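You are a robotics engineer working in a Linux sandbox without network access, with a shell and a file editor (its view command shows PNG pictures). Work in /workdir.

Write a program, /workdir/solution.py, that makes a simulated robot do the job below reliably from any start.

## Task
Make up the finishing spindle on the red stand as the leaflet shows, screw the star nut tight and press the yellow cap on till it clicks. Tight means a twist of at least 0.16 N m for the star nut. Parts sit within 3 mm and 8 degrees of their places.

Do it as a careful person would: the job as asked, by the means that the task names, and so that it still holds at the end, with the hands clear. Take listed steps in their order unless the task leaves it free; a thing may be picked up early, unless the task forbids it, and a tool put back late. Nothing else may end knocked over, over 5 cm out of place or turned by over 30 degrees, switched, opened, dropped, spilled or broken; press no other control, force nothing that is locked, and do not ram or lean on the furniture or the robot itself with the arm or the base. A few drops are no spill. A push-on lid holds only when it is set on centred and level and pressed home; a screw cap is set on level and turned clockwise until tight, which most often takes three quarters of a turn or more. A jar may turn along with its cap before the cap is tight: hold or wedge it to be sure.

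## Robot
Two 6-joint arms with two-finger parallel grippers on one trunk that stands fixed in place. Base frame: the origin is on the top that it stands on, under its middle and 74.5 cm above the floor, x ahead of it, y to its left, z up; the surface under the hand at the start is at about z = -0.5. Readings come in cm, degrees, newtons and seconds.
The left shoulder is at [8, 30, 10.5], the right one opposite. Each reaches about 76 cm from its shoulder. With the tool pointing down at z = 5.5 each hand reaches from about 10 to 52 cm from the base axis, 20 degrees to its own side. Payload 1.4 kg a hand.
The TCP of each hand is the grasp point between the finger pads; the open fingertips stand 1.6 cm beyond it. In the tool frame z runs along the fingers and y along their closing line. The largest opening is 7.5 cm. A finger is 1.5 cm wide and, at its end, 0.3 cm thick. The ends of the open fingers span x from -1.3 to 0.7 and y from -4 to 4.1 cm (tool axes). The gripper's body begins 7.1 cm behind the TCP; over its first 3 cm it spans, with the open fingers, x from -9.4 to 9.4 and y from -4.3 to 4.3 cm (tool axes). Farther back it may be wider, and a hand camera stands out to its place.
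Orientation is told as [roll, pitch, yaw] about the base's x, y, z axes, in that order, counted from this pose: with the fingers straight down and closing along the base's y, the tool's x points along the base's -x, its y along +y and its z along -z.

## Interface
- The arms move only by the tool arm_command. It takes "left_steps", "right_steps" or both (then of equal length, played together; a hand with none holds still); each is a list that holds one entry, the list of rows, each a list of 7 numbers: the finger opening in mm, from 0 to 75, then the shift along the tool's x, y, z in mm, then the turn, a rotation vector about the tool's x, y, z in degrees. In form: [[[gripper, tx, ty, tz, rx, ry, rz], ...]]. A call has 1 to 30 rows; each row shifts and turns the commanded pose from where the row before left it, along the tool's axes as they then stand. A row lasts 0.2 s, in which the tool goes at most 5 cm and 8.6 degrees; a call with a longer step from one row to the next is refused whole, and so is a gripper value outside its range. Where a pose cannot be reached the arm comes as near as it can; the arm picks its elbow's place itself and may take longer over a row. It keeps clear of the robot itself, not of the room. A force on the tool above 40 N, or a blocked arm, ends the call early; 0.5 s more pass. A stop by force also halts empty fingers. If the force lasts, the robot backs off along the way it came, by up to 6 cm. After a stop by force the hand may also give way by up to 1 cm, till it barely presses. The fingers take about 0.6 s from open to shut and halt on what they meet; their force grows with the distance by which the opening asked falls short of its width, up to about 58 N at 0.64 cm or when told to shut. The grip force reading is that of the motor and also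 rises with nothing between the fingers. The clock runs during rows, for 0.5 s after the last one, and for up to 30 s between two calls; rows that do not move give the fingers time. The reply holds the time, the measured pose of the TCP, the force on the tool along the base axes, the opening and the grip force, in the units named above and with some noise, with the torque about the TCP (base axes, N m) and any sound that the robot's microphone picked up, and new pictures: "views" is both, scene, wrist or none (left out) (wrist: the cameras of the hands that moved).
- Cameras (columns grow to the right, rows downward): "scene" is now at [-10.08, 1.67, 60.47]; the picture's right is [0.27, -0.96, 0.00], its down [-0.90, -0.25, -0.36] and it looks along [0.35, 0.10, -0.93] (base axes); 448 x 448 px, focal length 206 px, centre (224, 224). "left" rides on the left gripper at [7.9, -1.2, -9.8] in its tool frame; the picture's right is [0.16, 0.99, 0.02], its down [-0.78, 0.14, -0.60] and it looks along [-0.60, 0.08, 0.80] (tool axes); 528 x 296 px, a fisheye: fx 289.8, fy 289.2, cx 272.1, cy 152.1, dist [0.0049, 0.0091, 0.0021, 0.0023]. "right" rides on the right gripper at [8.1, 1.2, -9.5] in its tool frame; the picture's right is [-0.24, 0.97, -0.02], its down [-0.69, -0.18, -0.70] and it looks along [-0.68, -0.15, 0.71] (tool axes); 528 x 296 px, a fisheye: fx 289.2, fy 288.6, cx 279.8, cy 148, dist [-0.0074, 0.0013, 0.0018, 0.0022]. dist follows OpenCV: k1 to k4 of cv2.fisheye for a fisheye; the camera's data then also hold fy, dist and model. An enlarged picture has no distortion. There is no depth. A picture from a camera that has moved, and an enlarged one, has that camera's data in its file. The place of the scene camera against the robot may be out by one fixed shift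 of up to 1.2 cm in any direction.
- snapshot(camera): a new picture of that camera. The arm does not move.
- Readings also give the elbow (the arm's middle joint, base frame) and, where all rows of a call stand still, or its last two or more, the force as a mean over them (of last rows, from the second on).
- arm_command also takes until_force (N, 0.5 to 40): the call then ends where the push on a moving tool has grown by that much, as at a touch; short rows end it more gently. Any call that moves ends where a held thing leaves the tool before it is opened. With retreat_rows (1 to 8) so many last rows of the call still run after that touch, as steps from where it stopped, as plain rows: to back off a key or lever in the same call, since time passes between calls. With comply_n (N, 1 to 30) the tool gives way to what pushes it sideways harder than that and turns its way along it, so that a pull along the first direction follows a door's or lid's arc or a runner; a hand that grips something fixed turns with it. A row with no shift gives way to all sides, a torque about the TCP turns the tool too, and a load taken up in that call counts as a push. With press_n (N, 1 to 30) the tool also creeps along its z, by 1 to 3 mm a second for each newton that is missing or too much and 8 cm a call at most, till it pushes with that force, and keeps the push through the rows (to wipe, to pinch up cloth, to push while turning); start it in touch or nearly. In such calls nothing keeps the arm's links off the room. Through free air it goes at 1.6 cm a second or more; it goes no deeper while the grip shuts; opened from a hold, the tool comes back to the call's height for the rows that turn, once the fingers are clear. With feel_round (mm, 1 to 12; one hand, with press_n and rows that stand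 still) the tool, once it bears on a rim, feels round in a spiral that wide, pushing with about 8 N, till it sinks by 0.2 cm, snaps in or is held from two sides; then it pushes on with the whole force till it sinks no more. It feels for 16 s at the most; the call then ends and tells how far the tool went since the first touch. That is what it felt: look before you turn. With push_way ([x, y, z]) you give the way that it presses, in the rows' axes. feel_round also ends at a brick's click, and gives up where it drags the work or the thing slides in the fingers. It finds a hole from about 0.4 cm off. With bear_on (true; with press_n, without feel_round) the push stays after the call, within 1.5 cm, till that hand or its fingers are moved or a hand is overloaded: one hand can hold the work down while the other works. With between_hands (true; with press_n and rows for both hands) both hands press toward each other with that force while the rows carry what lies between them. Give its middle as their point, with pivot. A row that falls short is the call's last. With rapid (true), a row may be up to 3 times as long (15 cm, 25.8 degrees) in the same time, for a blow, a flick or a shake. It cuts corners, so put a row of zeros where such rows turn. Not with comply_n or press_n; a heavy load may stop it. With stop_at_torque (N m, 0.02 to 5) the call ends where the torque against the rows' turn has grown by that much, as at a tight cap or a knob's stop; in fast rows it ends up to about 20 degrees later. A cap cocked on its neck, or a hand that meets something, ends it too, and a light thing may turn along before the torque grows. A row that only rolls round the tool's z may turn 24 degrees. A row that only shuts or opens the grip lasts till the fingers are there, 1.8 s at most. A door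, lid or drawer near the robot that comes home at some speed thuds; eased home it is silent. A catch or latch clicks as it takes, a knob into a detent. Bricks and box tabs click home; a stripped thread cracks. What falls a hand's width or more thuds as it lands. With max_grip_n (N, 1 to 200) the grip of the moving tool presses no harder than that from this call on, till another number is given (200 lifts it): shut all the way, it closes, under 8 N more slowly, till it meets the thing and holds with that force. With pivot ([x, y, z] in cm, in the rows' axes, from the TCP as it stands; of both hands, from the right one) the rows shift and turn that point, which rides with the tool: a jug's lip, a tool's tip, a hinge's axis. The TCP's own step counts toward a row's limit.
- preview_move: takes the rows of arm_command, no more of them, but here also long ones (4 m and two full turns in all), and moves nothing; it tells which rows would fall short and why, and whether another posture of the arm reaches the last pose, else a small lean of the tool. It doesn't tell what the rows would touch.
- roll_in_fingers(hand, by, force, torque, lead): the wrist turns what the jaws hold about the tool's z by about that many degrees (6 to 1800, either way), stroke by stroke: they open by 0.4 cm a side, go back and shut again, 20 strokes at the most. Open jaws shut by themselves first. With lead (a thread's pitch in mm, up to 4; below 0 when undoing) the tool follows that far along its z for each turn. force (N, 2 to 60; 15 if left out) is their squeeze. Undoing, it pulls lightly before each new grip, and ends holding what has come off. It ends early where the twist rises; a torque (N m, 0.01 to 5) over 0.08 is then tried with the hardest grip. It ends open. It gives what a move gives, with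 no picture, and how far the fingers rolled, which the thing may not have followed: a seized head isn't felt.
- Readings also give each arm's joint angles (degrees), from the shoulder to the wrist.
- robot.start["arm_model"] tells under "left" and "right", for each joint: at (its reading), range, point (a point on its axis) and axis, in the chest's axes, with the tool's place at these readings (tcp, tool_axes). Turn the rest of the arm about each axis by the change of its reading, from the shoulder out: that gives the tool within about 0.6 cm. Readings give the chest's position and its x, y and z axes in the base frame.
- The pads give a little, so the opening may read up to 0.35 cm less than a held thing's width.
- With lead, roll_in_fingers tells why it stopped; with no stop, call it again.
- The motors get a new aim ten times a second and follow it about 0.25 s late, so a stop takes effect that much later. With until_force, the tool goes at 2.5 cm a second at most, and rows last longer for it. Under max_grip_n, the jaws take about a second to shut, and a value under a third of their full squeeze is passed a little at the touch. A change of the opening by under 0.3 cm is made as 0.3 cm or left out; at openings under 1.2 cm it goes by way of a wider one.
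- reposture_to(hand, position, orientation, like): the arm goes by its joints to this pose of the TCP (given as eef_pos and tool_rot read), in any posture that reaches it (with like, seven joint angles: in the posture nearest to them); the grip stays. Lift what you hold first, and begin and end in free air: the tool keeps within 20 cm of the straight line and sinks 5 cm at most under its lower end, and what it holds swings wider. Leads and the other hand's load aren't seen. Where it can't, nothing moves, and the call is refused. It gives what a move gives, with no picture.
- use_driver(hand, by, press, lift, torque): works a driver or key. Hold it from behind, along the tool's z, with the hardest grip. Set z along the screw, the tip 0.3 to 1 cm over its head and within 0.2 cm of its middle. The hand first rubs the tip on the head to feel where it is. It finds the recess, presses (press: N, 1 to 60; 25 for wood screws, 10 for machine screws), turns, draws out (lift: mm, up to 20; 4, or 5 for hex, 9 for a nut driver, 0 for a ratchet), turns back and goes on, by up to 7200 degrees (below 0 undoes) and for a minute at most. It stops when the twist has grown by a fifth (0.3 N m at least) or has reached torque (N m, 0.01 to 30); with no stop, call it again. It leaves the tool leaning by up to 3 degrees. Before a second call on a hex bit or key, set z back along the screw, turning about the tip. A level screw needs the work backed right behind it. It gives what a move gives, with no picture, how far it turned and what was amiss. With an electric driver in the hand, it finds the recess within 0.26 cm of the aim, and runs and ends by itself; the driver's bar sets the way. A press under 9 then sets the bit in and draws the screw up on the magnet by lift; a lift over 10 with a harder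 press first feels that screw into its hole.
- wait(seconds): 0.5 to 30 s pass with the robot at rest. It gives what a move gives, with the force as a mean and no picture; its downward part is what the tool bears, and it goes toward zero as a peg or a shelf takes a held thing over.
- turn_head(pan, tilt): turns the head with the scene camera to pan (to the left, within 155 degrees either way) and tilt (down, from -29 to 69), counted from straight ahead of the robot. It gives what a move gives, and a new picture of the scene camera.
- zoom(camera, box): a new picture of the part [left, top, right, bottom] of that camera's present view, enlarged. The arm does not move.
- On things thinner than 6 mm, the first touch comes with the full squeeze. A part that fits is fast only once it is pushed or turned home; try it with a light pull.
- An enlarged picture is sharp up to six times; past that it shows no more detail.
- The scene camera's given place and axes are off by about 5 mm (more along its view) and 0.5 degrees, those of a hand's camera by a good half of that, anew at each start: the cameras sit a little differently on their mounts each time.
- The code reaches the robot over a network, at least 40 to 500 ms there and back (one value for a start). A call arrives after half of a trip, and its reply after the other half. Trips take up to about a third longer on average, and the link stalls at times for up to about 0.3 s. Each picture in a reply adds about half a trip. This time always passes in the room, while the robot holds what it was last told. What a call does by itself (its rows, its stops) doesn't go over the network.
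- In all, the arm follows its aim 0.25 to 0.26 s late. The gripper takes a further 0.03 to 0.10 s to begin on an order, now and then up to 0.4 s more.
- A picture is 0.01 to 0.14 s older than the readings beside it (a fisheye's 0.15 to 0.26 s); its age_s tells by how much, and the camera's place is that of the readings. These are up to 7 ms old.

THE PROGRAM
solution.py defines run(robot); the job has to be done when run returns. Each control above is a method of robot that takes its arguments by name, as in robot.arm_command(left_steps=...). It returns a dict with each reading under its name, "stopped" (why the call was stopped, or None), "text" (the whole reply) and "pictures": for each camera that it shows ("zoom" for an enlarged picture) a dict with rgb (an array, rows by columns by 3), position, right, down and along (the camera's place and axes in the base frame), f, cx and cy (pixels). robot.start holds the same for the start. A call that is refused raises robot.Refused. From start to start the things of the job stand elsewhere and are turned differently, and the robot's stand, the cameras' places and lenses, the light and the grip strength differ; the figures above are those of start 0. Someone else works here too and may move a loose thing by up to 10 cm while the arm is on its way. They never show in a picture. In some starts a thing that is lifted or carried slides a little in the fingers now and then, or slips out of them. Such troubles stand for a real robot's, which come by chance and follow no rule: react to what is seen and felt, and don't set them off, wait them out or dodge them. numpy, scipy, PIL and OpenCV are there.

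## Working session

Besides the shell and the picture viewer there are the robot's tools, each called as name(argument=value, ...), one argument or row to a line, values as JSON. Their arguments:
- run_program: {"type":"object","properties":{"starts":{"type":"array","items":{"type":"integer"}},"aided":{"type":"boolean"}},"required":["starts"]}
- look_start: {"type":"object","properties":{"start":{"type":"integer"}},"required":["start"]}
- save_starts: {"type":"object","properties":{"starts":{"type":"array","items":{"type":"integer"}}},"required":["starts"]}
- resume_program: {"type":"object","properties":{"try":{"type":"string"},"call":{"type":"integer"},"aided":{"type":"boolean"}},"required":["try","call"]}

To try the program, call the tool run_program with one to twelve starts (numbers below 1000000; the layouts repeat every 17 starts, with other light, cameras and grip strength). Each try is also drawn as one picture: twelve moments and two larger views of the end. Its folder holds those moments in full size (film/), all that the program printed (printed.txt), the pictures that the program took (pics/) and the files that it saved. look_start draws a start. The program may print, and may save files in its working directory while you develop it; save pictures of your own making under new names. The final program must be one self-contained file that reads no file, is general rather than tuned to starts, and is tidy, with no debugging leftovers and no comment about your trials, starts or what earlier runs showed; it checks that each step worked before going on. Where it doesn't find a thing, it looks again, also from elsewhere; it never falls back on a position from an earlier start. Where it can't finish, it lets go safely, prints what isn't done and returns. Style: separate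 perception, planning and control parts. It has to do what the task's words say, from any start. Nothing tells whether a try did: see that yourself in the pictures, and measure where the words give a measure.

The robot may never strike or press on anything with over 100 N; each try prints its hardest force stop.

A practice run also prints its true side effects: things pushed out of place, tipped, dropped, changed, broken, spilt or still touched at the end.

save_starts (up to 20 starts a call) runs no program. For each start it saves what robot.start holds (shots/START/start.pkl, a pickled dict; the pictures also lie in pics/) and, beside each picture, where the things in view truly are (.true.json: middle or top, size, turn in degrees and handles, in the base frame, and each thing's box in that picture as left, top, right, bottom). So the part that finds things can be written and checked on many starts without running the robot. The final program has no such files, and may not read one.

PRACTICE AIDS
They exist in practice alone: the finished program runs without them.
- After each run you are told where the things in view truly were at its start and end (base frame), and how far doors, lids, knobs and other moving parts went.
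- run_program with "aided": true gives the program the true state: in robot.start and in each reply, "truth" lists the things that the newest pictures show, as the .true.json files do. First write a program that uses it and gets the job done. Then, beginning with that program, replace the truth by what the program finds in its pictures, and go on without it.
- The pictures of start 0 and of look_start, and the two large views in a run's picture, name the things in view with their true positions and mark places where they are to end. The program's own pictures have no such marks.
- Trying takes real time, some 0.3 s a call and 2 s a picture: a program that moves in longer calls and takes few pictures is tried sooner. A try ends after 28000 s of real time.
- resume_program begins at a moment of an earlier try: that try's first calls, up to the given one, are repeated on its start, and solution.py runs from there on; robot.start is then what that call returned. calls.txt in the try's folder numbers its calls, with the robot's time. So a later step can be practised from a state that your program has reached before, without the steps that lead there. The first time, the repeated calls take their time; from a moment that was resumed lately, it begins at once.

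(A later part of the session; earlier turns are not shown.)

```bash
cd /workdir/dev && cat g_planning.py
```

```text
# ======================================================================================
# Planning
# ======================================================================================

OPEN = 7.5
FINGERTIP = np.array([0.55, 0.0, 1.58])
CAMERA_BALL = np.array([8.8, 1.3, -10.8, 1.9])
HOVER = 2.0
THREADED = -6.0
LEEWAYS = [(1.5, 0), (0.7, 8)]


@dataclass
class Grasp:
    """The tool's pose in a frame at the part's underside: z along the bore, x the way the fingers lean.

    Twist is the bearing, in that frame, of a corner of the part's hexagon.
    A sequel is a grasp that has to be possible from the same side once the part is set down.
    """

    kind: Kind
    scale: float
    tool: Pose
    twist: float = 0.0
    sequel: "Grasp" = None

    @classmethod
    def leaning(cls, kind, scale, tilt):
        R, way = hand_axes(0, tilt), np.array([np.clip(tilt / 10, -1, 1), 1, 1])
        return cls(kind, scale, Pose(way * kind.fingertip * scale - R @ (way * FINGERTIP), R))

    @classmethod
    def seen(cls, kind, sighting, tool):
        z = sighting.pose.axis
        x = unit(np.cross(tool.R[:, 1], z))
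        frame = Pose(sighting.pose.p, np.column_stack([x, np.cross(z, x), z])).inverse()
        return cls(kind, sighting.scale, frame @ tool, (frame @ sighting.pose).yaw * (kind is NUT))

    @property
    def tilt(self):
        return float(np.degrees(np.arctan2(self.tool.axis[0], -self.tool.axis[2])))

    @property
    def width(self):
        return 2 * self.kind.grip_radius * self.scale

    @property
    def opening(self):
        return min(self.width + 1.8, OPEN)

    def at(self, place, azimuth, pivot=0.0):
        """The tool's pose with the part upright at a place, the hand leant over by pivot about the pads."""
        pads = (self.kind.fingertip[2] + self.kind.height) / 2 * self.scale * UP
        return Pose(place, turn(2, azimuth)) @ self.tool.turned([0, -pivot, 0], pads)

    def on(self, pose, azimuth):
        """The tool's pose for a part that need not be upright."""
        return self.at(pose.p, azimuth).turned(np.degrees(np.cross(UP, pose.axis)), pose.p)

    def righted(self):
        """For a toppled part, the grasp with the hand leant over the other way as far as the table allows.

        Let go like that, a part from its side settles on its underside, and one from upside down at least on its side.
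        """
        kind, middle = self.kind.upright, self.tool.inverse()(self.kind.height / 2 * self.scale * UP)
        balls = np.vstack([hand_balls(self.opening, fingertips=False), CAMERA_BALL])
        for swing in range(90, 0, -1):
            R, lean = hand_axes(0, self.tilt - np.sign(self.tilt) * swing), np.radians(self.kind.tumble - swing)
            height = kind.height / 2 * abs(np.cos(lean)) + kind.grip_radius * np.sin(lean)
            tool = Pose(height * self.scale * UP - R @ middle, R)
            if (tool(balls[:, :3])[:, 2] - balls[:, 3]).min() > 0.75:
                break
        return Grasp(kind, self.scale, tool, sequel=self if self.kind.tumble == 180 else None)

    def part(self, tool):
        pose = tool @ self.tool.inverse() @ Pose(np.zeros(3), turn(2, self.twist))
        return Sighting(self.kind.shape, pose, self.scale)

    def balls(self):
        radius, height = self.kind.radius * self.scale, self.kind.height * self.scale
        size = min(1.1, height / 2)
        rim = self.tool.inverse()(lifted(polygon(radius - size, 14), size))
        return np.column_stack([rim, np.full(len(rim), size)])


class Mounting(NamedTuple):
    """How a part goes down the shaft: the hand's azimuth, its pivot about the pads, and the gap at which it lets go."""

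    cost: float
    azimuth: float
    pivot: float
    gap: float


def hand_balls(opening, fingertips=True):
    """Balls (x, y, z, radius) that stand for the hand without its camera, in the tool frame."""
    half = opening / 2
    side = [(x, half + y, z, r) for x, y, z, r in [(0, 0.7, -2.5, 0.7), (-2.5, 0.5, -1.2, 0.5), (-0.5, 1.1, -4.7, 1.1),
                                                   (-4.5, 1.1, -3.8, 1.1), (-8, 1.1, -5.5, 1.1)]]
    side += [(0, half + 0.2, 0.9, 0.7)] * fingertips + [(-4.4, 6.3 - half, -6.5, 0.8)]
    side += [(x, y, -7.1, 1.3) for x in (-8.3, -6.4, -4.5, -2.6, -0.7) for y in (0.8, 3.1)]
    middle = [(-8.2, 0, -9.4, 1.5), (-4.4, 0, -11, 2.9), (-4.4, 0, -14, 2.9),
              (1, 0, -11.8, 0.8), (3, 0, -11.6, 1.0), (5.5, 0, -11.3, 1.2)]
    return np.array(side + [(x, -y, z, r) for x, y, z, r in side] + middle)


def arm_balls(hand, q, in_hand):
    """Centres and radii of the balls of one arm at many joint angles: first its links, then what is in_hand."""
    shoulder, elbow, knuckle, wrist, tcp, R = ARMS[hand].chain(q)
    in_hand = np.vstack([in_hand, CAMERA_BALL * [1, -ARMS[hand].side, 1, 1]])
    links = [shoulder + share * (elbow - shoulder) for share in (0, 0.2, 0.4, 0.6, 0.8)]
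    links += [elbow + share * (knuckle - elbow) for share in (0, 0.25, 0.5, 0.75, 1)] + [wrist]
    radii = [5.0, 4.0, 3.8, 3.8, 4.0, 5.5, 7.0, 6.0, 4.5, 4.5, 4.0]
    centres = np.concatenate([np.stack(links, -2), tcp[..., None, :] + in_hand[:, :3] @ R.swapaxes(-1, -2)], -2)
    return centres, np.concatenate([radii, in_hand[:, 3]])


def rod_distance(points, a, b):
    share = np.clip(((points - a) * (b - a)).sum(-1) / ((b - a) ** 2).sum(-1), 0, 1)
    return np.linalg.norm(points - a - share[..., None] * (b - a), axis=-1)


def box_distance(points, low, high):
    beyond = np.maximum(np.asarray(low) - points, points - high)
    return np.linalg.norm(np.maximum(beyond, 0), axis=-1) + np.minimum(beyond.max(-1), 0)


def post_distance(points, top, radius):
    out, over = np.linalg.norm(points[..., :2] - top[:2], axis=-1) - radius, points[..., 2] - top[2]
    return np.hypot(np.maximum(out, 0), np.maximum(over, 0)) + np.minimum(np.maximum(out, over), 0)


class Planner:
    """Plans for one arm, among the known things and beside the other arm at its joint angles."""

    MAST = np.array([[3.4, 0.0, 0.0], [-19.0, 0.0, 61.0]])
    OWN_ROOM = (-3, -0.5, 1.3, 4, 100), (-2, 0.4, 0.7, 2.5, 100)
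    STATIONS = [(16, 30, 42), (26, 31, 46), (38, 32, 52), (26, 14, 20), (38, 14, 25)]

    def __init__(self, world, hand, other_joints=None, target=None):
        self.world, self.hand, self.kin, self.target = world, hand, ARMS[hand], target
        self.other = None
        if other_joints is not None:
            self.other = ARMS[HANDS[hand == "left"]].chain(other_joints)

    def room(self, q, in_hand):
        """The clearance of the arm at each of many joint angles.

        The robot itself keeps clear of its own body, so a doubtful clearance from that counts as tight, not as none.
        """
        world, scale = self.world, self.world.scale
        centres, radii = arm_balls(self.hand, q, in_hand)
        hand = centres[..., 11:, :]
        body = [rod_distance(hand, centres[..., :1, :], centres[..., 5:6, :]) - 3.9]
        body += [box_distance(hand - kin.base, [-2.3, -9.8, -5], [2.3, 9.8, 5.6]) for kin in ARMS.values()]
        body += [post_distance(hand, kin.base + 12 * UP, 4) for kin in ARMS.values()]
        own = (np.min(body, 0) - np.maximum(radii[11:], 1.9)).min(-1)
        centres, radii = centres[..., 3:, :], radii[3:]
        mast = np.minimum(rod_distance(centres, *self.MAST) - 1.7, post_distance(centres, 5.2 * UP, 4.5))
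        own = np.interp(np.minimum(own, (mast - np.maximum(radii, 1.9)).min(-1)), *self.OWN_ROOM)
        gaps = [centres[..., 2] - world.table,
                post_distance(centres, world.tip, 0.5), post_distance(centres, world.tip - 3.5 * UP, 1.0),
                box_distance(world.stand.inverse()(centres) / scale, [-6.6, -6.6, 0], [6.6, 6.6, 1.8]) * scale,
                post_distance(centres, world.seat, max([4.0] + [kind.radius for kind in world.stack]) * scale)]
        for part in world.loose:
            if part is not self.target:
                gaps.append(post_distance(centres, part.pose.p + part.kind.height * scale * UP, part.kind.radius + 0.3))
        if world.leaflet:
            size, local = world.leaflet.scale * LEAFLET_SIZE, world.leaflet.pose.inverse()(centres)
            gaps.append(box_distance(local, [-size[0] / 2, 0, -1], size * [0.5, 1, 1]) - 1)
        if self.other:
            shoulder, elbow, _, wrist, tcp, R = self.other
            gaps += [rod_distance(centres, a, b) - radius for a, b, radius in
                     [(shoulder, elbow, 5), (elbow, wrist, 8), (wrist, tcp, 9), (wrist, tcp + R @ [9, 0, -11], 4)]]
        return np.nan_to_num(np.minimum((np.min(gaps, 0) - radii).min(-1), own), nan=-9.0)

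    def strain(self, poses, in_hand):
        """How awkward each tool pose is: zero if roomy and well within reach, infinite if impossible."""
        q = self.kin.along(poses)
        room, margin = self.room(q, in_hand), self.kin.margin(q)
        cost = 2 * np.maximum(2.5 - room, 0) ** 2 + 40 * np.maximum(0.7 - room, 0)
        cost += (np.maximum(18 - margin, 0) / 4) ** 2 + (np.maximum(55 - q[:, 2], 0) / 12) ** 2
        cost += (q[:, 4] / 30) ** 2 + (q[:, 5] / 70) ** 2
        return np.where((room > 0.4) & (margin > 3), cost, np.inf)

    def azimuths(self, place, step=10):
        return bearing(place - self.kin.base) + np.arange(-120, 121, step)

    def station(self, swing, radius, height, tilt):
        return Pose(self.kin.base + radius * heading(swing) + height * UP, hand_axes(swing, tilt))

    def route(self, start, goal, in_hand, berth=1.5):
        """Joint angles to pass through from start to goal, giving all things a berth where there is room; or None."""
        if not np.isfinite(goal).all():
            return None
        vias = []
        for q in (start, goal):
            end = self.kin.pose(q)
            vias += [end.shifted(shift) for shift in (5 * UP, 12 * UP, -6 * end.axis, 5 * heading(q[0]) + 2 * UP)]
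            vias += [self.station(q[0], *where) for where in self.STATIONS]
        nodes = self.kin.along(vias)
        nodes = np.vstack([start, goal, nodes[(self.kin.margin(nodes) > 5) & (self.room(nodes, in_hand) > 0.5)]])
        limits = np.minimum(self.room(nodes, in_hand) - 0.3, 0.5)
        limits[1] = max(limits[1], -0.3)
        costs = np.zeros((len(nodes),) * 2)
        for i, j in itertools.combinations(range(len(nodes)), 2):
            length = np.linalg.norm((nodes[j] - nodes[i]) * [1, 1, 1, 0.5, 0.5, 0.3]) + 5
            room = self.room(np.linspace(nodes[i], nodes[j], int(length / 2) + 1), in_hand)
            if room.min() > min(limits[i], limits[j]):
                squeeze = 4 * np.maximum(berth + 1.5 - room, 0) ** 2 + 100 * np.maximum(berth - room, 0)
                costs[i, j] = length + squeeze.sum()
            if (i, j) == (0, 1) and room.min() > berth + 1 and costs[i, j] < length + 60:
                return [goal]
        before = shortest_path(costs, directed=False, indices=1, return_predecessors=True)[1]
        way, node = [], 0
        while before[node] >= 0:
            node = before[node]
            way.append(nodes[node])
        return way or None

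    def shaft_poses(self, grasp, mounting):
        """The tool's poses over the tip, with the part threaded, leant over there, and where it lets go."""
        _, azimuth, pivot, gap = mounting
        end = self.world.seat + gap * UP
        threaded = np.maximum(self.world.tip + THREADED * UP, end)
        return [grasp.at(self.world.tip + HOVER * UP, azimuth), grasp.at(threaded, azimuth),
                grasp.at(threaded, azimuth, pivot), grasp.at(end, azimuth, pivot)]

    def lowerings(self, grasp, azimuth):
        """Ways to take a part down the shaft from one side.

        The hand's plate stops at the spindle's tip, so for a low seat the hand first leans over about its pads.
        """
        world, balls = self.world, hand_balls(grasp.opening, fingertips=False)
        threaded = max(world.tip[2] + THREADED - world.seat[2], 0.5)
        entry = self.strain(self.shaft_poses(grasp, Mounting(0, azimuth, 0, threaded))[:2], balls).max()
        if entry == np.inf or grasp.kind in (NUT, CAP):
            return [Mounting(entry, azimuth, 0.0, threaded * (grasp.kind is not CAP))]
        gaps, options = np.append(np.arange(0.5, min(threaded, 8.1), 0.75), threaded), []
        for pivot in [0.0] + [tilt - grasp.tilt for tilt in (50, 56, 62, 66) if grasp.tilt < tilt and threaded > 3]:
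            strains = self.strain([grasp.at(world.seat + gap * UP, azimuth, pivot) for gap in gaps], balls)
            costs = entry + np.maximum.accumulate(strains[::-1])[::-1] / 2 + pivot / 15
            costs += np.where(gaps < 8.1, 0.5 * gaps ** 2, np.inf)
            options.append(Mounting(costs.min(), azimuth, pivot, gaps[costs.argmin()]))
        return options

    def mountings(self, grasp):
        """Ways to put a held part on the spindle, best first."""
        azimuths = self.azimuths(self.world.tip, 15)[3:-3]
        if grasp.kind in WHEELS:
            middle = azimuths.mean()
            azimuths = middle + wrap(self.world.stand.yaw - grasp.twist - middle, 60) + np.array([-60, 0, 60])
        return sorted(mounting for azimuth in azimuths for mounting in self.lowerings(grasp, azimuth))

    def grasp_cost(self, grasp):
        return ((grasp.tilt - grasp.kind.tilt) / 8) ** 2 + self.mountings(grasp)[0].cost

    def best_grasp(self, kind):
        """The cost and the grasp for mounting a part that can be taken in any way."""
        grasps = [Grasp.leaning(kind, self.world.scale, tilt) for tilt in range(26, 51, 4)]
        return min(((self.grasp_cost(grasp), grasp) for grasp in grasps), key=itemgetter(0))

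    def regrip(self, kind, place):
        """How to take hold of a part on the spindle: (cost, grasp, azimuth). A nut needs room for a sixth of a turn."""
        azimuths, options = self.azimuths(place), []
        if kind in WHEELS:
            azimuths = azimuths[::6] + wrap(self.world.stand.yaw - azimuths[0], 60)
        for tilt in range(22, 67, 4):
            grasp = Grasp.leaning(kind, self.world.scale, tilt)
            balls = hand_balls(grasp.opening, fingertips=False)
            stations = [(self.world.tip + HOVER * UP, 0), (place, 0)] + [(place, -32), (place, 32)] * (kind is NUT)
            costs = sum(self.strain([grasp.at(at, a + swerve) for a in azimuths], balls) for at, swerve in stations)
            options.append((costs.min() + ((tilt - kind.tilt) / 8) ** 2, grasp, azimuths[costs.argmin()]))
        return min(options, key=itemgetter(0))

    def table_costs(self, grasp, pose, azimuths):
        balls, tools = hand_balls(grasp.opening, fingertips=False), [(grasp.on(pose, a), heading(a)) for a in azimuths]
        *low, over, behind = (self.strain([tool.shifted(z * UP - back * ahead) for tool, ahead in tools], balls)
                              for z, back in [(0, 0), (3, 0), (6.5, 0), (6.5, 5)])
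        return np.max([*low, np.minimum(over, behind + 2)], 0)

    def sides(self, part):
        """The azimuths from which a loose part can be gripped."""
        azimuths, period = self.azimuths(part.pose.p), part.kind.period
        return azimuths[::period // 10] + wrap(part.pose.yaw - azimuths[0], period) if period else azimuths

    def rightings(self, part):
        """Ways to take a toppled part, best with the hand leant far over so that the top of a nut or cap will rise."""
        kind, azimuths, options = part.kind, self.sides(part), []
        one_way = kind.tumble == 90 and kind.role in (NUT, CAP)
        for tilt in range(-30, 51, 4):
            grasp = Grasp.leaning(kind, self.world.scale, tilt)
            swing = grasp.righted().tilt - tilt
            gains = swing * heading(azimuths - part.pose.yaw)[:, 0] if one_way else abs(swing)
            costs = self.table_costs(grasp, part.pose, azimuths) + (90 - gains) ** 2 * kind.tumble / 6000
            options += [(cost, grasp, azimuth) for cost, azimuth in zip(costs, azimuths) if cost < np.inf]
        return options

    def picks(self, part, to_mount=True):
        """Ways to take a part off the table, to mount it or just to move it: (cost, grasp, azimuth)."""
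        if part.kind in TOPPLED:
            return [] if to_mount else self.rightings(part)
        azimuths, options = self.sides(part), []
        repeats = sum((hand == self.hand) * (np.abs(azimuths - azimuth) < 25) for hand, azimuth in part.approaches)
        for tilt in range(10 if to_mount else -26, 58, 4):
            grasp = Grasp.leaning(part.kind, self.world.scale, tilt)
            costs = self.table_costs(grasp, part.pose, azimuths) + 4 * repeats
            if not to_mount:
                costs += ((tilt - 20) / 16) ** 2
            elif costs.min() < np.inf:
                costs += self.grasp_cost(grasp)
            options += [(costs[i], grasp, azimuths[i]) for i in costs.argsort()[:5] if costs[i] < np.inf]
        return options

    def setting_down(self, grasp, place):
        """The cost and the hand's azimuth for putting a held part on the table."""
        azimuths = self.azimuths(place)
        costs = sum(self.table_costs(hold, Pose(place), azimuths) for hold in (grasp, grasp.sequel) if hold)
        return costs.min(), azimuths[costs.argmin()]

    def viewpoints(self, poses, lens, points, in_hand, grasp=None):
        """Those of some tool poses that can be had, first the one from which the hand's camera sees the points best."""
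        costs = self.strain(poses, in_hand) + np.arange(len(poses)) / len(poses)
        for i, pose in enumerate(poses):
            view = lens.seen_from(pose @ lens.pose)
            pixels = view.project(points)
            border = np.minimum(pixels, view.size - pixels).min(1)
            costs[i] += (np.maximum(30 - border, 0) ** 2).mean() / 30
            costs[i] += 60 * np.mean([self.world.hides(point, view.pose.p) for point in points])
            if grasp:
                held = grasp.part(pose).pose.inverse()
                costs[i] += 60 * np.mean(~grasp.kind.shape.visible(held(points), held(view.pose.p)))
        return [poses[i] for i in costs.argsort() if costs[i] < np.inf]
```

```bash
cd /workdir/dev && cat i_job.py
```

```text
# ======================================================================================
# The job
# ======================================================================================


class Fitter:
    """What one arm can do on the bench."""

    PARKED = (10, -40, 105, 42, 0, 0)
    TIGHT = 0.3
    NUT_GRIP = 15

    def __init__(self, arm, other, world):
        self.arm, self.other, self.world = arm, other, world

    def planner(self, target=None):
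        return Planner(self.world, self.arm.hand, self.other.joints, target)

    def way_to(self, pose):
        arm = self.arm
        return self.planner().route(arm.joints, arm.kin.joints(pose.p, pose.R), arm.balls(), 1.5 + min(arm.bumps, 3))

    def can_visit(self, poses, leeway=0.0):
        """Whether the robot's own checks let the hand travel to the first of a few poses, and all round the others."""
        way = self.way_to(poses[0])
        if not way:
            return False
        legs = [np.linspace(a, b, 16 // len(way) + 1)[1:] for a, b in itertools.pairwise([self.arm.joints] + way)]
        shifts = lifted(polygon(leeway, 4, bearing(poses[-1].p - self.arm.kin.base)), 0)
        rounds = [pose.shifted(shift) for i, shift in enumerate(shifts) for pose in poses[1:][::(-1) ** i]]
        return self.arm.can_follow(np.vstack(legs + [self.arm.kin.along(poses[:1] + rounds)]))

    def can_take(self, part, grasp, azimuth, leeway):
        self.arm.opening = grasp.opening
        return self.can_visit([grasp.on(part.pose, azimuth).shifted(height * UP) for height in (5, 3, 0)], leeway)

    def plan_mounting(self):
        planner, grasp = self.planner(), self.arm.grasp
        options = sorted((mounting.cost + risk, leeway, mounting) for mounting in planner.mountings(grasp)
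                         for leeway, risk in LEEWAYS if mounting.cost < np.inf)
        for _, leeway, mounting in options[:30]:
            if self.can_visit(planner.shaft_poses(grasp, mounting), leeway):
                return mounting
        raise Trouble(f"the {grasp.kind.name} cannot be put on as it is held")

    def travel(self, pose):
        for _ in range(2):
            in_step = self.arm.rest()
            way = self.way_to(pose)
            if not way:
                raise Trouble(f"the {self.arm.hand} arm has no free way")
            self.arm.swing(way)
            if in_step:
                return

    def park(self, swing=0):
        """Draw the arm up and back, where it hides little of the bench; swing turns it outwards."""
        q = np.array(self.PARKED, float)
        q[0] = (q[0] + swing) * self.arm.kin.side
        for _ in range(4):
            if np.abs(self.arm.joints - q).max() < 8:
                return
            with suppress(Trouble):
                self.travel(self.arm.kin.pose(q))
        raise Trouble(f"the {self.arm.hand} arm cannot be drawn back")

    def go_and_face(self, poses, points):
        poses = self.planner().viewpoints(poses, self.arm.lens, points, self.arm.balls(), self.arm.grasp)
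        if not poses:
            raise Trouble(f"the {self.arm.hand} hand has no place to look from")
        self.travel(next((pose for pose in poses[:12] if self.can_visit([pose])), poses[0]))

    def spindle_points(self):
        return self.world.tip + np.vstack([lifted(polygon(1.5, 6), z) for z in (0.5, -2, -4.5)])

    def see_spindle(self, doubt):
        """Where the spindle's tip is for this hand as it now stands. In much doubt, its shoulder must show too."""
        arm, world = self.arm, self.world
        guess = Sighting(spindle_shape(world.stack), Pose(world.tip, world.stand.R), world.scale)
        spins = range(0, 60, 6 if NUT in world.stack else 30 if doubt > 1 else 60)
        view = arm.look(world.tip - 2.5 * UP, 7.5 + 2 * doubt)
        found = sight_close(view, guess, doubt, spins)
        whole = view.shows(view.project([found.point(0), found.point(-4.5)])).all()
        if found.support < 0.35 or doubt > 1 and not whole:
            raise Trouble("the hand's camera does not make out the spindle")
        return arm.learn(found, world.tip, Calibration.ON_SHAFT if len(world.stack) < 6 else Calibration.ON_STACK).pose

    def study_spindle(self):
        """Sight the spindle from several sides, which shows how far the joints are out; returns whether it did."""
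        world, seen, doubt = self.world, False, 3.0
        radial = bearing(world.tip - self.arm.kin.base)
        stances = [(0, 36, 5, 0), (25, 44, 1, 0), (0, 34, 1, 6), (0, 34, 1, -6), (-25, 44, 1, 0)]
        for swerve, tilt, back, aside in stances:
            try:
                self.go_and_face([Pose(world.tip + turn(2, azimuth) @ [-back - more, aside, 2.4 + doubt],
                                       hand_axes(azimuth, tilt + lean))
                                  for azimuth in (radial + swerve, radial + swerve / 2)
                                  for more in (0, 4) for lean in (0, -6, 8, -14, -22)], self.spindle_points())
                self.see_spindle(doubt)
                seen, doubt = True, 1.2
            except Trouble:
                doubt = 3.0
        self.park()
        return seen

    def look_down_on(self, place):
        poses = [Pose(place, hand_axes(azimuth, tilt)) @ Pose(np.array([distance / 2 - 3, 0, -distance]))
                 for distance, tilt in [(22, 15), (17, 5), (13, -5)] for azimuth in self.planner().azimuths(place, 20)]
        self.arm.opening = OPEN
        self.go_and_face(poses, place + lifted(polygon(6, 8), 0))
        return self.arm.look(place, 32)

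    def see_part(self, part, pose, doubt):
        """How a loose part, expected at about this pose, lies for this hand as it now stands."""
        arm, kind = self.arm, part.kind
        view = arm.look(pose.p + kind.height / 2 * UP, 2 * (kind.radius + doubt) + 0.5)
        spins = (-10, 0, 10) if kind in (NUT, *TOPPLED) and doubt > 1 else (0,)
        found = sight_close(view, Sighting(kind.shape, pose, self.world.scale), doubt, spins)
        if found.support < 0.4:
            self.world.forget(part)
            raise Trouble(f"the {kind.name} is not where it was seen")
        found = sight_bore(view, found) if kind in WHEELS else found
        return found.pose if part.askew else arm.learn(found, part.pose.p, Calibration.ON_TABLE).pose.upright()

    def check_hold(self):
        if not self.arm.holding:
            raise Trouble(f"the {self.arm.grasp.kind.name} is not in the fingers")

    def see_held(self):
        """Renew the grasp by where the part now sits in the fingers."""
        arm, kind = self.arm, self.arm.grasp.kind
        self.check_hold()
        guess = arm.grasp.part(arm.pose)
        view = arm.look(guess.point(kind.height / 2), 2 * kind.radius + 2.5)
        found = sight_held(view, replace(guess, scale=self.world.scale), arm.pose.R[:, 1])
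        if found.support < 0.25:
            raise Trouble(f"the {kind.name} does not sit in the fingers as it should")
        arm.grasp = Grasp.seen(kind, found, arm.pose)
        return arm.grasp

    def pick(self, part, grasp, azimuth):
        arm, kind = self.arm, part.kind
        part.approaches.append((arm.hand, azimuth))
        arm.grip(grasp.opening)
        self.go_and_face([grasp.at(part.pose.p + height * UP - back * heading(azimuth), azimuth, pivot)
                          for pivot in (0, -8, -16, 10, 20)
                          for height, back in [(6.5, 0), (6.5, 2.5), (6.5, 5), (5, 0)]],
                         part.pose.p + lifted(polygon(kind.grip_radius + 2, 8), kind.height - 0.8))
        pose = part.pose
        for doubt, height in ((3.0, 2.0), (0.8, 0.8)):
            pose = self.see_part(part, pose, doubt)
            if kind.period:
                azimuth += wrap(pose.yaw - azimuth, kind.period)
                part.pose, part.turn_known = Pose(part.pose.p, pose.R), True
                if self.planner(part).table_costs(grasp, part.pose, [azimuth])[0] == np.inf:
                    raise Trouble(f"the {kind.name} cannot be taken from this side")
            arm.move(grasp.on(pose, azimuth).shifted(height * UP))
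        arm.settle(0.15)
        arm.move(grasp.on(pose, azimuth), 0.5, free=False)
        self.take(grasp, kind.force)
        self.world.forget(part)
        arm.move(grasp.on(pose, azimuth).shifted(3 * UP), 1.0)
        self.check_hold()
        arm.grasp = grasp.righted() if kind in TOPPLED else self.see_held()

    def take(self, grasp, force):
        if abs(self.arm.grip(0, force) - grasp.width) > 0.65:
            self.arm.grip(grasp.opening)
            raise Trouble(f"the fingers did not close on the {grasp.kind.name}")
        self.arm.grasp = grasp

    def let_go(self):
        grasp = self.arm.grasp
        if not any(self.arm.grip(grasp.opening) > grasp.width + 0.5 for _ in range(3)):
            raise Trouble(f"the {self.arm.hand} fingers do not open")
        self.arm.grasp = None

    def set_down(self, place):
        arm, grasp = self.arm, self.arm.grasp
        _, azimuth = self.planner().setting_down(grasp, place)
        self.travel(grasp.at(place + 5 * UP, azimuth))
        arm.move(grasp.at(place, azimuth), 0.7, free=False)
        self.let_go()
        self.world.loose.append(Part(grasp.kind, Pose(place, turn(2, azimuth + grasp.twist))))
        arm.move(grasp.at(place + 5 * UP, azimuth))

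    def come_clear(self):
        """After a mishap, rise off the table or the spindle. Fingers that have lost their part open first."""
        arm, world = self.arm, self.world
        if arm.grasp and not arm.holding:
            self.let_go()
        at_spindle = np.linalg.norm((arm.pose.p - world.tip)[:2]) < 3
        rise = (world.tip[2] + 3 if at_spindle else world.table + 6) + 3 * arm.holding - arm.pose.p[2]
        if rise > 1:
            arm.rest()
            arm.move(arm.aim.shifted(rise * UP))

    def put_down_here(self):
        """Lower the held part until it meets something, and let go."""
        arm = self.arm
        with suppress(Trouble):
            arm.rest()
            arm.move(arm.aim.shifted((self.world.table - arm.grasp.part(arm.pose).pose.p[2]) * UP), 0.5, until_force=8)
        with suppress(Trouble):
            self.let_go()
            arm.move(arm.aim.shifted(5 * UP))

    def hover(self):
        """Bring the held part upright over the spindle's tip; returns the tip and how to go on."""
        arm, world, mounting = self.arm, self.world, self.plan_mounting()
        grasp, azimuth = arm.grasp, mounting.azimuth
        if grasp.kind in WHEELS:
            poses = [grasp.at(world.tip + 2.5 * UP + turn(2, azimuth) @ [-back, aside, 0], azimuth, pivot)
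                     for back in (1, 4) for pivot in (0, -7) for aside in (7, -7, 8.5, -8.5, 10, -10, 12, -12)]
        else:
            poses = [grasp.at(world.tip + height * UP, azimuth) for height in (HOVER + 0.7, HOVER)]
        self.go_and_face(poses, self.spindle_points())
        tip = self.see_spindle(1.0).p
        if grasp.kind in WHEELS:
            arm.move(arm.aim.shifted(1.5 * UP))
            arm.move(grasp.at(tip + 2 * HOVER * UP, azimuth))
        else:
            arm.move(grasp.at(tip + HOVER * UP, azimuth))
            tip = self.see_spindle(0.5).p
        grasp = self.see_held()
        if grasp.kind in WHEELS:
            azimuth += wrap(world.stand.yaw - grasp.twist - azimuth, 60)
        arm.move(grasp.at(tip + UP, azimuth), 0.5)
        arm.settle(0.08 if grasp.kind in (NUT, CAP) else 0.15)
        return tip, mounting._replace(azimuth=azimuth)

    def lower(self, tip, azimuth, depth, pivot=0.0):
        """Lower the held part until its underside is at depth from the tip; returns by how much it fell short."""
        target = self.arm.grasp.at(tip + depth * UP, azimuth, pivot)
        with suppress(Trouble):
            self.arm.move(target, 0.7, free=False)
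        self.check_hold()
        return self.arm.pose.p[2] - target.p[2]

    def thread(self):
        """Slip the held part over the spindle's tip; returns the tip and how to go on.

        A narrow bore may land on the tip's rim. It is then lifted and set down again, a little elsewhere each time.
        """
        arm, kind = self.arm, self.arm.grasp.kind
        depth, entered = (-1.5, -0.65) if kind is CAP else (-1.8, -0.8)
        for spread in (0.03, 0.05, 0.08):
            tip, mounting = self.hover()
            grasp, azimuth, drift = arm.grasp, mounting.azimuth, np.zeros(3)
            for touch in range(10 if kind in (NUT, CAP) else 2):
                spot = tip + spread * touch ** 0.5 * heading(137.5 * touch) - drift
                if depth + self.lower(spot, azimuth, depth) < entered:
                    if abs(self.see_held().tilt - grasp.tilt) < 12:
                        arm.grasp = grasp
                        return tip, mounting
                    break
                drift += (arm.miss * [1, 1, 0] - drift) / (touch + 1.5)
                arm.move(grasp.at(spot + 0.6 * UP, azimuth), 0.7)
            arm.move(grasp.at(tip + 3 * UP, azimuth))
            self.see_held()
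        raise Trouble(f"the {kind.name} does not go over the spindle's tip")

    def slide_down(self, tip, mounting):
        """Take a threaded part down the shaft to its seat, let go and come off the spindle."""
        arm, world, (_, azimuth, pivot, gap) = self.arm, self.world, mounting
        grasp, end = arm.grasp, world.seat[2] + gap - world.tip[2]
        entered = max(THREADED, end)
        try:
            for swerve in (0, 3, -3, 6, -6, 10, -10, 16, -16, 30, -30):
                if self.lower(tip, azimuth + swerve, entered) < 1.5:
                    azimuth += swerve
                    break
            for depth in np.linspace(entered, end, int((entered - end) / 4) + 2) if end < entered else ():
                if self.lower(tip, azimuth, depth, pivot) > 4.5:
                    break
        finally:
            self.let_go()
            for depth, lean in [(entered, pivot), (HOVER, pivot / 2)]:
                arm.move(grasp.at(tip + depth * UP, azimuth, lean))

    @contextmanager
    def around(self, grasp, pose, azimuth):
        """Sight a part that is on the spindle and yield its pose; afterwards let go and come off the spindle."""
        arm, world, kind = self.arm, self.world, grasp.kind
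        arm.grip(grasp.opening)
        over = grasp.at(world.tip + HOVER * UP, azimuth)
        self.travel(over)
        try:
            if pose.p[2] < world.tip[2] + THREADED:
                arm.settle(0.3)
                arm.move(grasp.at(pose.p + 4 * UP, azimuth))
            view = arm.look(pose.p + kind.height / 2 * UP, 2 * kind.radius + 3)
            spins = range(0, 60, 6) if kind is NUT else (0,)
            found = sight_close(view, Sighting(kind.shape, pose, world.scale), 1.2, spins)
            if found.support < 0.35:
                raise Trouble(f"the hand's camera does not make out the {kind.name} on the spindle")
            yield found.pose
        finally:
            arm.rest()
            arm.grasp = None
            arm.grip(grasp.opening)
            arm.move(arm.aim.shifted(UP))
            arm.move(over)

    def twist(self, grasp, place, start):
        """Grip the nut and turn it a little, slowly; returns the largest twist (N m) that it took."""
        arm = self.arm
        arm.move(grasp.at(place + 0.5 * UP, start + 5))
        arm.move(grasp.at(place, start + 5))
        arm.settle(0.2)
        arm.move(grasp.at(place, start))
        idle, moments = arm.reading("moment")[2], []
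        self.take(grasp, self.NUT_GRIP)
        for angle in range(2, 11, 2):
            arm.move(grasp.at(place, start - angle), free=False)
            moments.append(arm.reading("moment")[2])
        return max(moments) - idle

    def tighten(self, grasp, pose, azimuth):
        """Run the nut down in strokes of a sixth of a turn until it stops, then measure the twist that it takes."""
        arm, place, end = self.arm, pose.p, azimuth - 30
        for _ in range(5):
            with self.around(grasp, Pose(place), azimuth) as nut:
                place = np.append(nut.p[:2], self.world.seat[2] + 0.45)
                if self.twist(grasp, place, azimuth + 3 + wrap(nut.yaw - azimuth - 3, 60)) > self.TIGHT:
                    return
                with suppress(Trouble):
                    for _ in range(50):
                        arm.move(grasp.at(place, end), 2.6, free=False, stop_at_torque=self.TIGHT)
                        self.let_go()
                        arm.move(grasp.at(place, end + 60), 2.6)
                        self.take(grasp, self.NUT_GRIP)
        raise Trouble("the star nut does not come tight")

    def press_home(self, grasp, pose, azimuth):
        """Press the cap down, harder and harder, until it clicks."""
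        arm = self.arm
        with self.around(grasp, pose.upright(), azimuth) as cap:
            arm.move(grasp.at(cap.p + 0.3 * UP, azimuth), 0.7)
            arm.settle(0.12)
            self.take(grasp, 40)
            arm.move(grasp.at(cap.p - 0.5 * UP, azimuth), 0.7, free=False)
            for force in range(4, 35, 3):
                arm.press(cap.p, force)
                if arm.link.heard_click():
                    return
        raise Trouble("the cap did not click")

    def reseat(self, grasp, pose, azimuth):
        """Take hold of a part that hangs on the spindle, set it level and work it down."""
        arm = self.arm
        with self.around(grasp, pose, azimuth) as part:
            arm.move(grasp.on(part, azimuth), 0.7)
            arm.settle(0.15)
            self.take(grasp, grasp.kind.force)
            arm.move(grasp.at(part.p + 0.7 * UP, azimuth), 0.7, free=False)
            self.slide_down(np.append(part.p[:2], self.world.tip[2]), min(self.planner().lowerings(grasp, azimuth)))
```

```bash
cd /workdir/dev && cat j_job.py
```

```text
class Surveyor:
    """Finds things with the scene camera, and keeps the world up to date."""

    TILES = {0: [(47, 0), (7, 0), (47, 42), (47, -42), (12, 44), (12, -44)], 25: [(28, 62)], -25: [(28, -62)],
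             90: [(-3, 0), (5, 46)], -90: [(-3, 0), (5, -46)]}
    SURE = 0.52

    def __init__(self, head):
        self.head, self.fitters, self.grey = head, [], None
        stand = self.find_stand()
        self.world = World(stand.pose.upright(), stand.scale)
        self.calibration = Calibration(self.world, head.whole.pose.p)
        self.find_leaflet()

    def find_stand(self):
        for pan in (0, 45, -45):
            for place in red_patches(self.head.face(pan))[:3]:
                found = sight_stand(self.head.look([place + 9 * UP], 14, pan), place)
                if found.support > 0.45:
                    return found
        raise Trouble("the red stand is not to be seen")

    def find_leaflet(self):
        """Locate the leaflet; returns a view of the whole page."""
        for pan in (0, 45, -45):
            guesses = leaflet_guesses(self.head.face(pan), self.world.stand.p)
            found = sight_leaflet(self.head.look(page_corners(guesses[0]), 4, pan), guesses)
            if found.support > 0.4:
                view = self.head.look(page_corners(found), 1, pan)
                self.world.leaflet = sight_leaflet(view, [found])
                return view
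        raise Trouble("the leaflet is not to be seen")

    def take_stock(self):
        """With the arms out of the view, sight the stand and the leaflet again; returns the parts in their order."""
        self.clear_view()
        world, stand = self.world, self.find_stand()
        world.stand, world.scale = stand.pose.upright(), stand.scale
        self.calibration.begin(self.head.whole.pose.p)
        self.head.calibration = self.calibration
        self.grey = colour_at(self.head.whole, world.stand.p + lifted(polygon(12, 60), 0))
        return read_leaflet(self.find_leaflet(), world.leaflet)

    def clear_view(self, swing=0):
        for fitter in self.fitters:
            fitter.park(swing)

    def missing(self, kinds):
        return [kind for kind in dict.fromkeys(kinds) if len(self.world.parts(kind)) < kinds.count(kind)]

    def close_up(self, part):
        """Renew how a part lies by an enlarged picture; returns its likeness."""
        world, (swing, pan) = self.world, part.lookout
        self.clear_view(swing)
        view = self.head.look([part.pose.p + UP], part.kind.radius + 3, pan)
        score, seen = sight_loose(view, part.kind.role, np.append(part.pose.p[:2], world.table), world.scale, self.grey)
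        if score > self.SURE and not (part.turn_known and np.linalg.norm(seen.pose.p - part.pose.p) < 0.7):
            part.kind, part.pose, part.askew, part.turn_known = seen.kind, seen.pose, seen.askew, False
        return score

    def adopt(self, spotted, kinds, confirm):
        """Add spotted parts of the missing kinds to the world."""
        world = self.world
        for score, part in distinct(spotted):
            taken = any(map(part.overlaps, world.loose)) or np.linalg.norm(part.pose.p - world.stand.p) < 4
            if part.kind.role in self.missing(kinds) and score > 0.33 and not taken and confirm(score, part):
                world.loose.append(part)

    def scan(self, kinds, tiles, swing=0, pan=0):
        world, spotted = self.world, []
        for x, y in tiles if self.missing(kinds) else ():
            self.clear_view(swing)
            cells = grid(np.array([x, y, world.table]), 5)
            view = self.head.look([cells.mean(0)], 28, pan)
            spotted += [(score, replace(part, lookout=(swing, pan)))
                        for score, part in spot_parts(view, self.missing(kinds), cells, world.scale, self.grey)
                        if not world.hides(part.pose.p, view.pose.p)]
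        self.adopt(spotted, kinds, lambda score, part: self.close_up(part) > self.SURE)

    def scan_by_hand(self, kinds, place):
        for fitter in sorted(self.fitters, key=lambda fitter: np.linalg.norm(place - fitter.arm.kin.base)):
            if self.missing(kinds):
                with suppress(Trouble):
                    view = fitter.look_down_on(place)
                    grey = colour_at(view, grid(place, 15, 2))
                    spotted = spot_parts(view, self.missing(kinds), grid(place, 5, 6), self.world.scale, grey)
                    self.adopt(spotted, kinds, lambda score, part: score > self.SURE)
                fitter.park()

    def search(self, kinds):
        """Look over the bench for those of these parts whose places are not known, past the arms on either side."""
        for swing, (pan, tiles) in itertools.product((0, -50, 35), self.TILES.items()):
            with suppress(Trouble):
                self.scan(kinds, tiles, swing, pan)

    def locate(self, kind):
        """The loose parts of a kind, seen afresh. One that is gone is looked for from more and more sides."""
        world = self.world
        self.clear_view()
        eye = self.head.face(0).pose.p
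        for part in world.parts(kind):
            hidden = any(world.hides(point, eye) for point in part.pose.p + lifted(polygon(kind.radius, 6), 0))
            if part.lookout and not hidden and self.close_up(part) < self.SURE:
                world.forget(part)
        if world.last_place is not None:
            self.scan([kind], [world.last_place[:2]])
            self.scan_by_hand([kind], world.last_place)
        self.search([kind])
        for place in [world.stand.p + 15 * heading(bearing(world.stand.p - eye)), (14, 46), (14, -46)]:
            self.scan_by_hand([kind], np.append(place[:2], world.table))
        self.clear_view()
        if self.missing([kind]):
            raise Trouble(f"the {kind.name} is nowhere to be seen")
        return world.parts(kind)

    def pose_on_spindle(self, kind):
        """How the next part sits on the spindle, or None. What a flange rests on looks rather like a flange."""
        world = self.world
        self.clear_view()
        view = self.head.look([world.seat, world.tip], kind.radius + 1.5)
        found = sight_on_spindle(view, kind, world, self.grey)
        if likeness(view, kind, found, self.grey) > (0.48 if kind is FLANGE else 0.28):
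            return Pose(np.append(world.seat[:2], found.pose.p[2]), found.pose.R)
        return None


class Job:
    ATTEMPTS = 6
    RELAY = 12

    def __init__(self, robot):
        link = Link(robot)
        self.surveyor = Surveyor(Head(link))
        self.world = world = self.surveyor.world
        arms = [Arm(link, hand, self.surveyor.calibration) for hand in HANDS]
        self.fitters = self.surveyor.fitters = [Fitter(arm, other, world) for arm, other in (arms, arms[::-1])
                                                if not world.behind_leaflet(arm.pose.p, world.tip)]
        self.order = self.surveyor.take_stock()

    def best_pick(self, parts, to_mount):
        """The best way to take one of these parts: (cost, fitter, part, grasp, azimuth)."""
        options = [(cost + risk, leeway, fitter, part, grasp, azimuth) for part in parts for fitter in self.fitters
                   for cost, grasp, azimuth in fitter.planner(part).picks(part, to_mount)
                   for leeway, risk in LEEWAYS]
        for cost, leeway, fitter, *pick in sorted(options, key=itemgetter(0))[:80]:
            if fitter.can_take(*pick, leeway):
                return cost, fitter, *pick
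        return np.inf, None, None, None, None

    def planners(self, stack):
        """For each arm, a planner for the bench with nothing on it but this stack."""
        return [Planner(replace(self.world, loose=[], stack=stack), fitter.arm.hand) for fitter in self.fitters]

    def below(self, kind):
        """The stack that the next part of this kind goes on."""
        return self.order[:self.order.index(kind, len(self.world.stack))]

    def put_aside(self, fitter):
        """Set the held part down on the bare mat, where it will be easy to take when its turn comes."""
        world, grasp, kind = self.world, fitter.arm.grasp, fitter.arm.grasp.kind
        later = [Planner(replace(world, stack=self.below(kind)), taker.arm.hand) for taker in self.fitters]
        takers = [(planner, *planner.best_grasp(kind)) for planner in later]
        places = grid(np.array([36, fitter.arm.kin.base[1] / 2, world.table]), 14, 4)
        edges = Edges(self.surveyor.head.look(places, 6))
        options = [(100 + fitter.planner().setting_down(grasp, world.last_place)[0], world.last_place)]
        for place in places:
            cost = 10 * clutter(edges, place, kind.radius + 1.5, self.surveyor.grey)
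            if cost < 12 and world.vacant(place, kind.radius + 2.5):
                cost += min(mounting + planner.setting_down(usual, place)[0] for planner, mounting, usual in takers)
                options.append((cost + fitter.planner().setting_down(grasp, place)[0], place))
        cost, place = min(options, key=itemgetter(0))
        if cost == np.inf:
            raise Trouble(f"there is no free place for the {kind.name}")
        fitter.set_down(place)

    def relay(self, parts, cost):
        """Move one of these parts if that saves much of the cost of mounting it; returns whether it did."""
        kind = parts[0].kind.role
        saving = cost - min(planner.best_grasp(kind)[0] for planner in self.planners(self.below(kind))) - self.RELAY
        moving, fitter, *pick = self.best_pick(parts if saving > 0 else [], False)
        if moving < saving:
            fitter.pick(*pick)
            self.put_aside(fitter)
        return moving < saving

    def make_room(self, kind, stack):
        """Move a part that would be hard to take once this stack overhangs it."""
        for attempt in range(3):
            with self.recovering():
                for part in self.surveyor.locate(kind) if attempt else self.world.parts(kind):
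                    self.surveyor.clear_view()
                    costs = [cost for later in self.planners(stack) for cost, *_ in later.picks(part)]
                    self.relay([part], min(costs, default=np.inf))
                return

    def fetch(self, kind):
        """Get a part into the hand that can mount it, by way of a better place on the table if need be."""
        for moves in range(4):
            parts = self.surveyor.locate(kind)
            cost, fitter, *pick = self.best_pick(parts, True)
            if moves and fitter or not self.relay(parts, cost):
                break
        if not fitter:
            raise Trouble(f"the {kind.name} is out of reach")
        fitter.pick(*pick)
        return fitter

    @contextmanager
    def recovering(self):
        """Should a step fail, get the hands clear and empty, so that it can be tried again."""
        try:
            yield
        except Trouble as trouble:
            print(f"Setback: {trouble}.")
            for fitter in 2 * self.fitters:
                with suppress(Trouble):
                    fitter.come_clear()
                with suppress(Trouble):
                    if fitter.arm.holding:
                        self.put_aside(fitter)
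            for fitter in self.fitters:
                if fitter.arm.holding:
                    fitter.put_down_here()

    def finish(self, kind, pose):
        """Bring home a part that is on the spindle."""
        options = [(*fitter.planner().regrip(kind, pose.p), fitter) for fitter in self.fitters]
        cost, grasp, azimuth, fitter = min(options, key=itemgetter(0))
        if cost == np.inf:
            raise Trouble(f"no hand gets at the {kind.name} on the spindle")
        {NUT: fitter.tighten, CAP: fitter.press_home}.get(kind, fitter.reseat)(grasp, pose, azimuth)

    def fit(self, kind):
        """Put the next part on the spindle, and see that it sits on its seat and is fast."""
        pose, fast = None, kind not in (NUT, CAP)
        for _ in range(self.ATTEMPTS):
            with self.recovering():
                if pose:
                    self.finish(kind, pose)
                    fast = True
                else:
                    fitter = self.fetch(kind)
                    fitter.slide_down(*fitter.thread())
            pose = self.surveyor.pose_on_spindle(kind)
            if fast and pose and pose.p[2] - self.world.seat[2] < 1.2 and pose.lean < 8:
                self.world.stack.append(kind)
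                return
        raise Trouble(f"the {kind.name} could not be put on")

    def work(self):
        try:
            self.surveyor.search(self.order)
            self.fitters = [fitter for fitter in self.fitters if fitter.study_spindle() or fitter.study_spindle()]
            if not self.fitters:
                raise Trouble("no hand gets at the spindle")
            for step, kind in enumerate(self.order[2:], 2):
                self.make_room(kind, self.order[:step])
            for kind in self.order:
                self.fit(kind)
        except Trouble as trouble:
            left = ", ".join(kind.name for kind in self.order[len(self.world.stack):])
            raise Trouble(f"{trouble}; still to be fitted: {left}") from trouble


def run(robot):
    try:
        Job(robot).work()
    except Trouble as trouble:
        print(f"The spindle is not made up: {trouble}.")
    else:
        print("The spindle is made up: the star nut is tight and the cap has clicked.")
```

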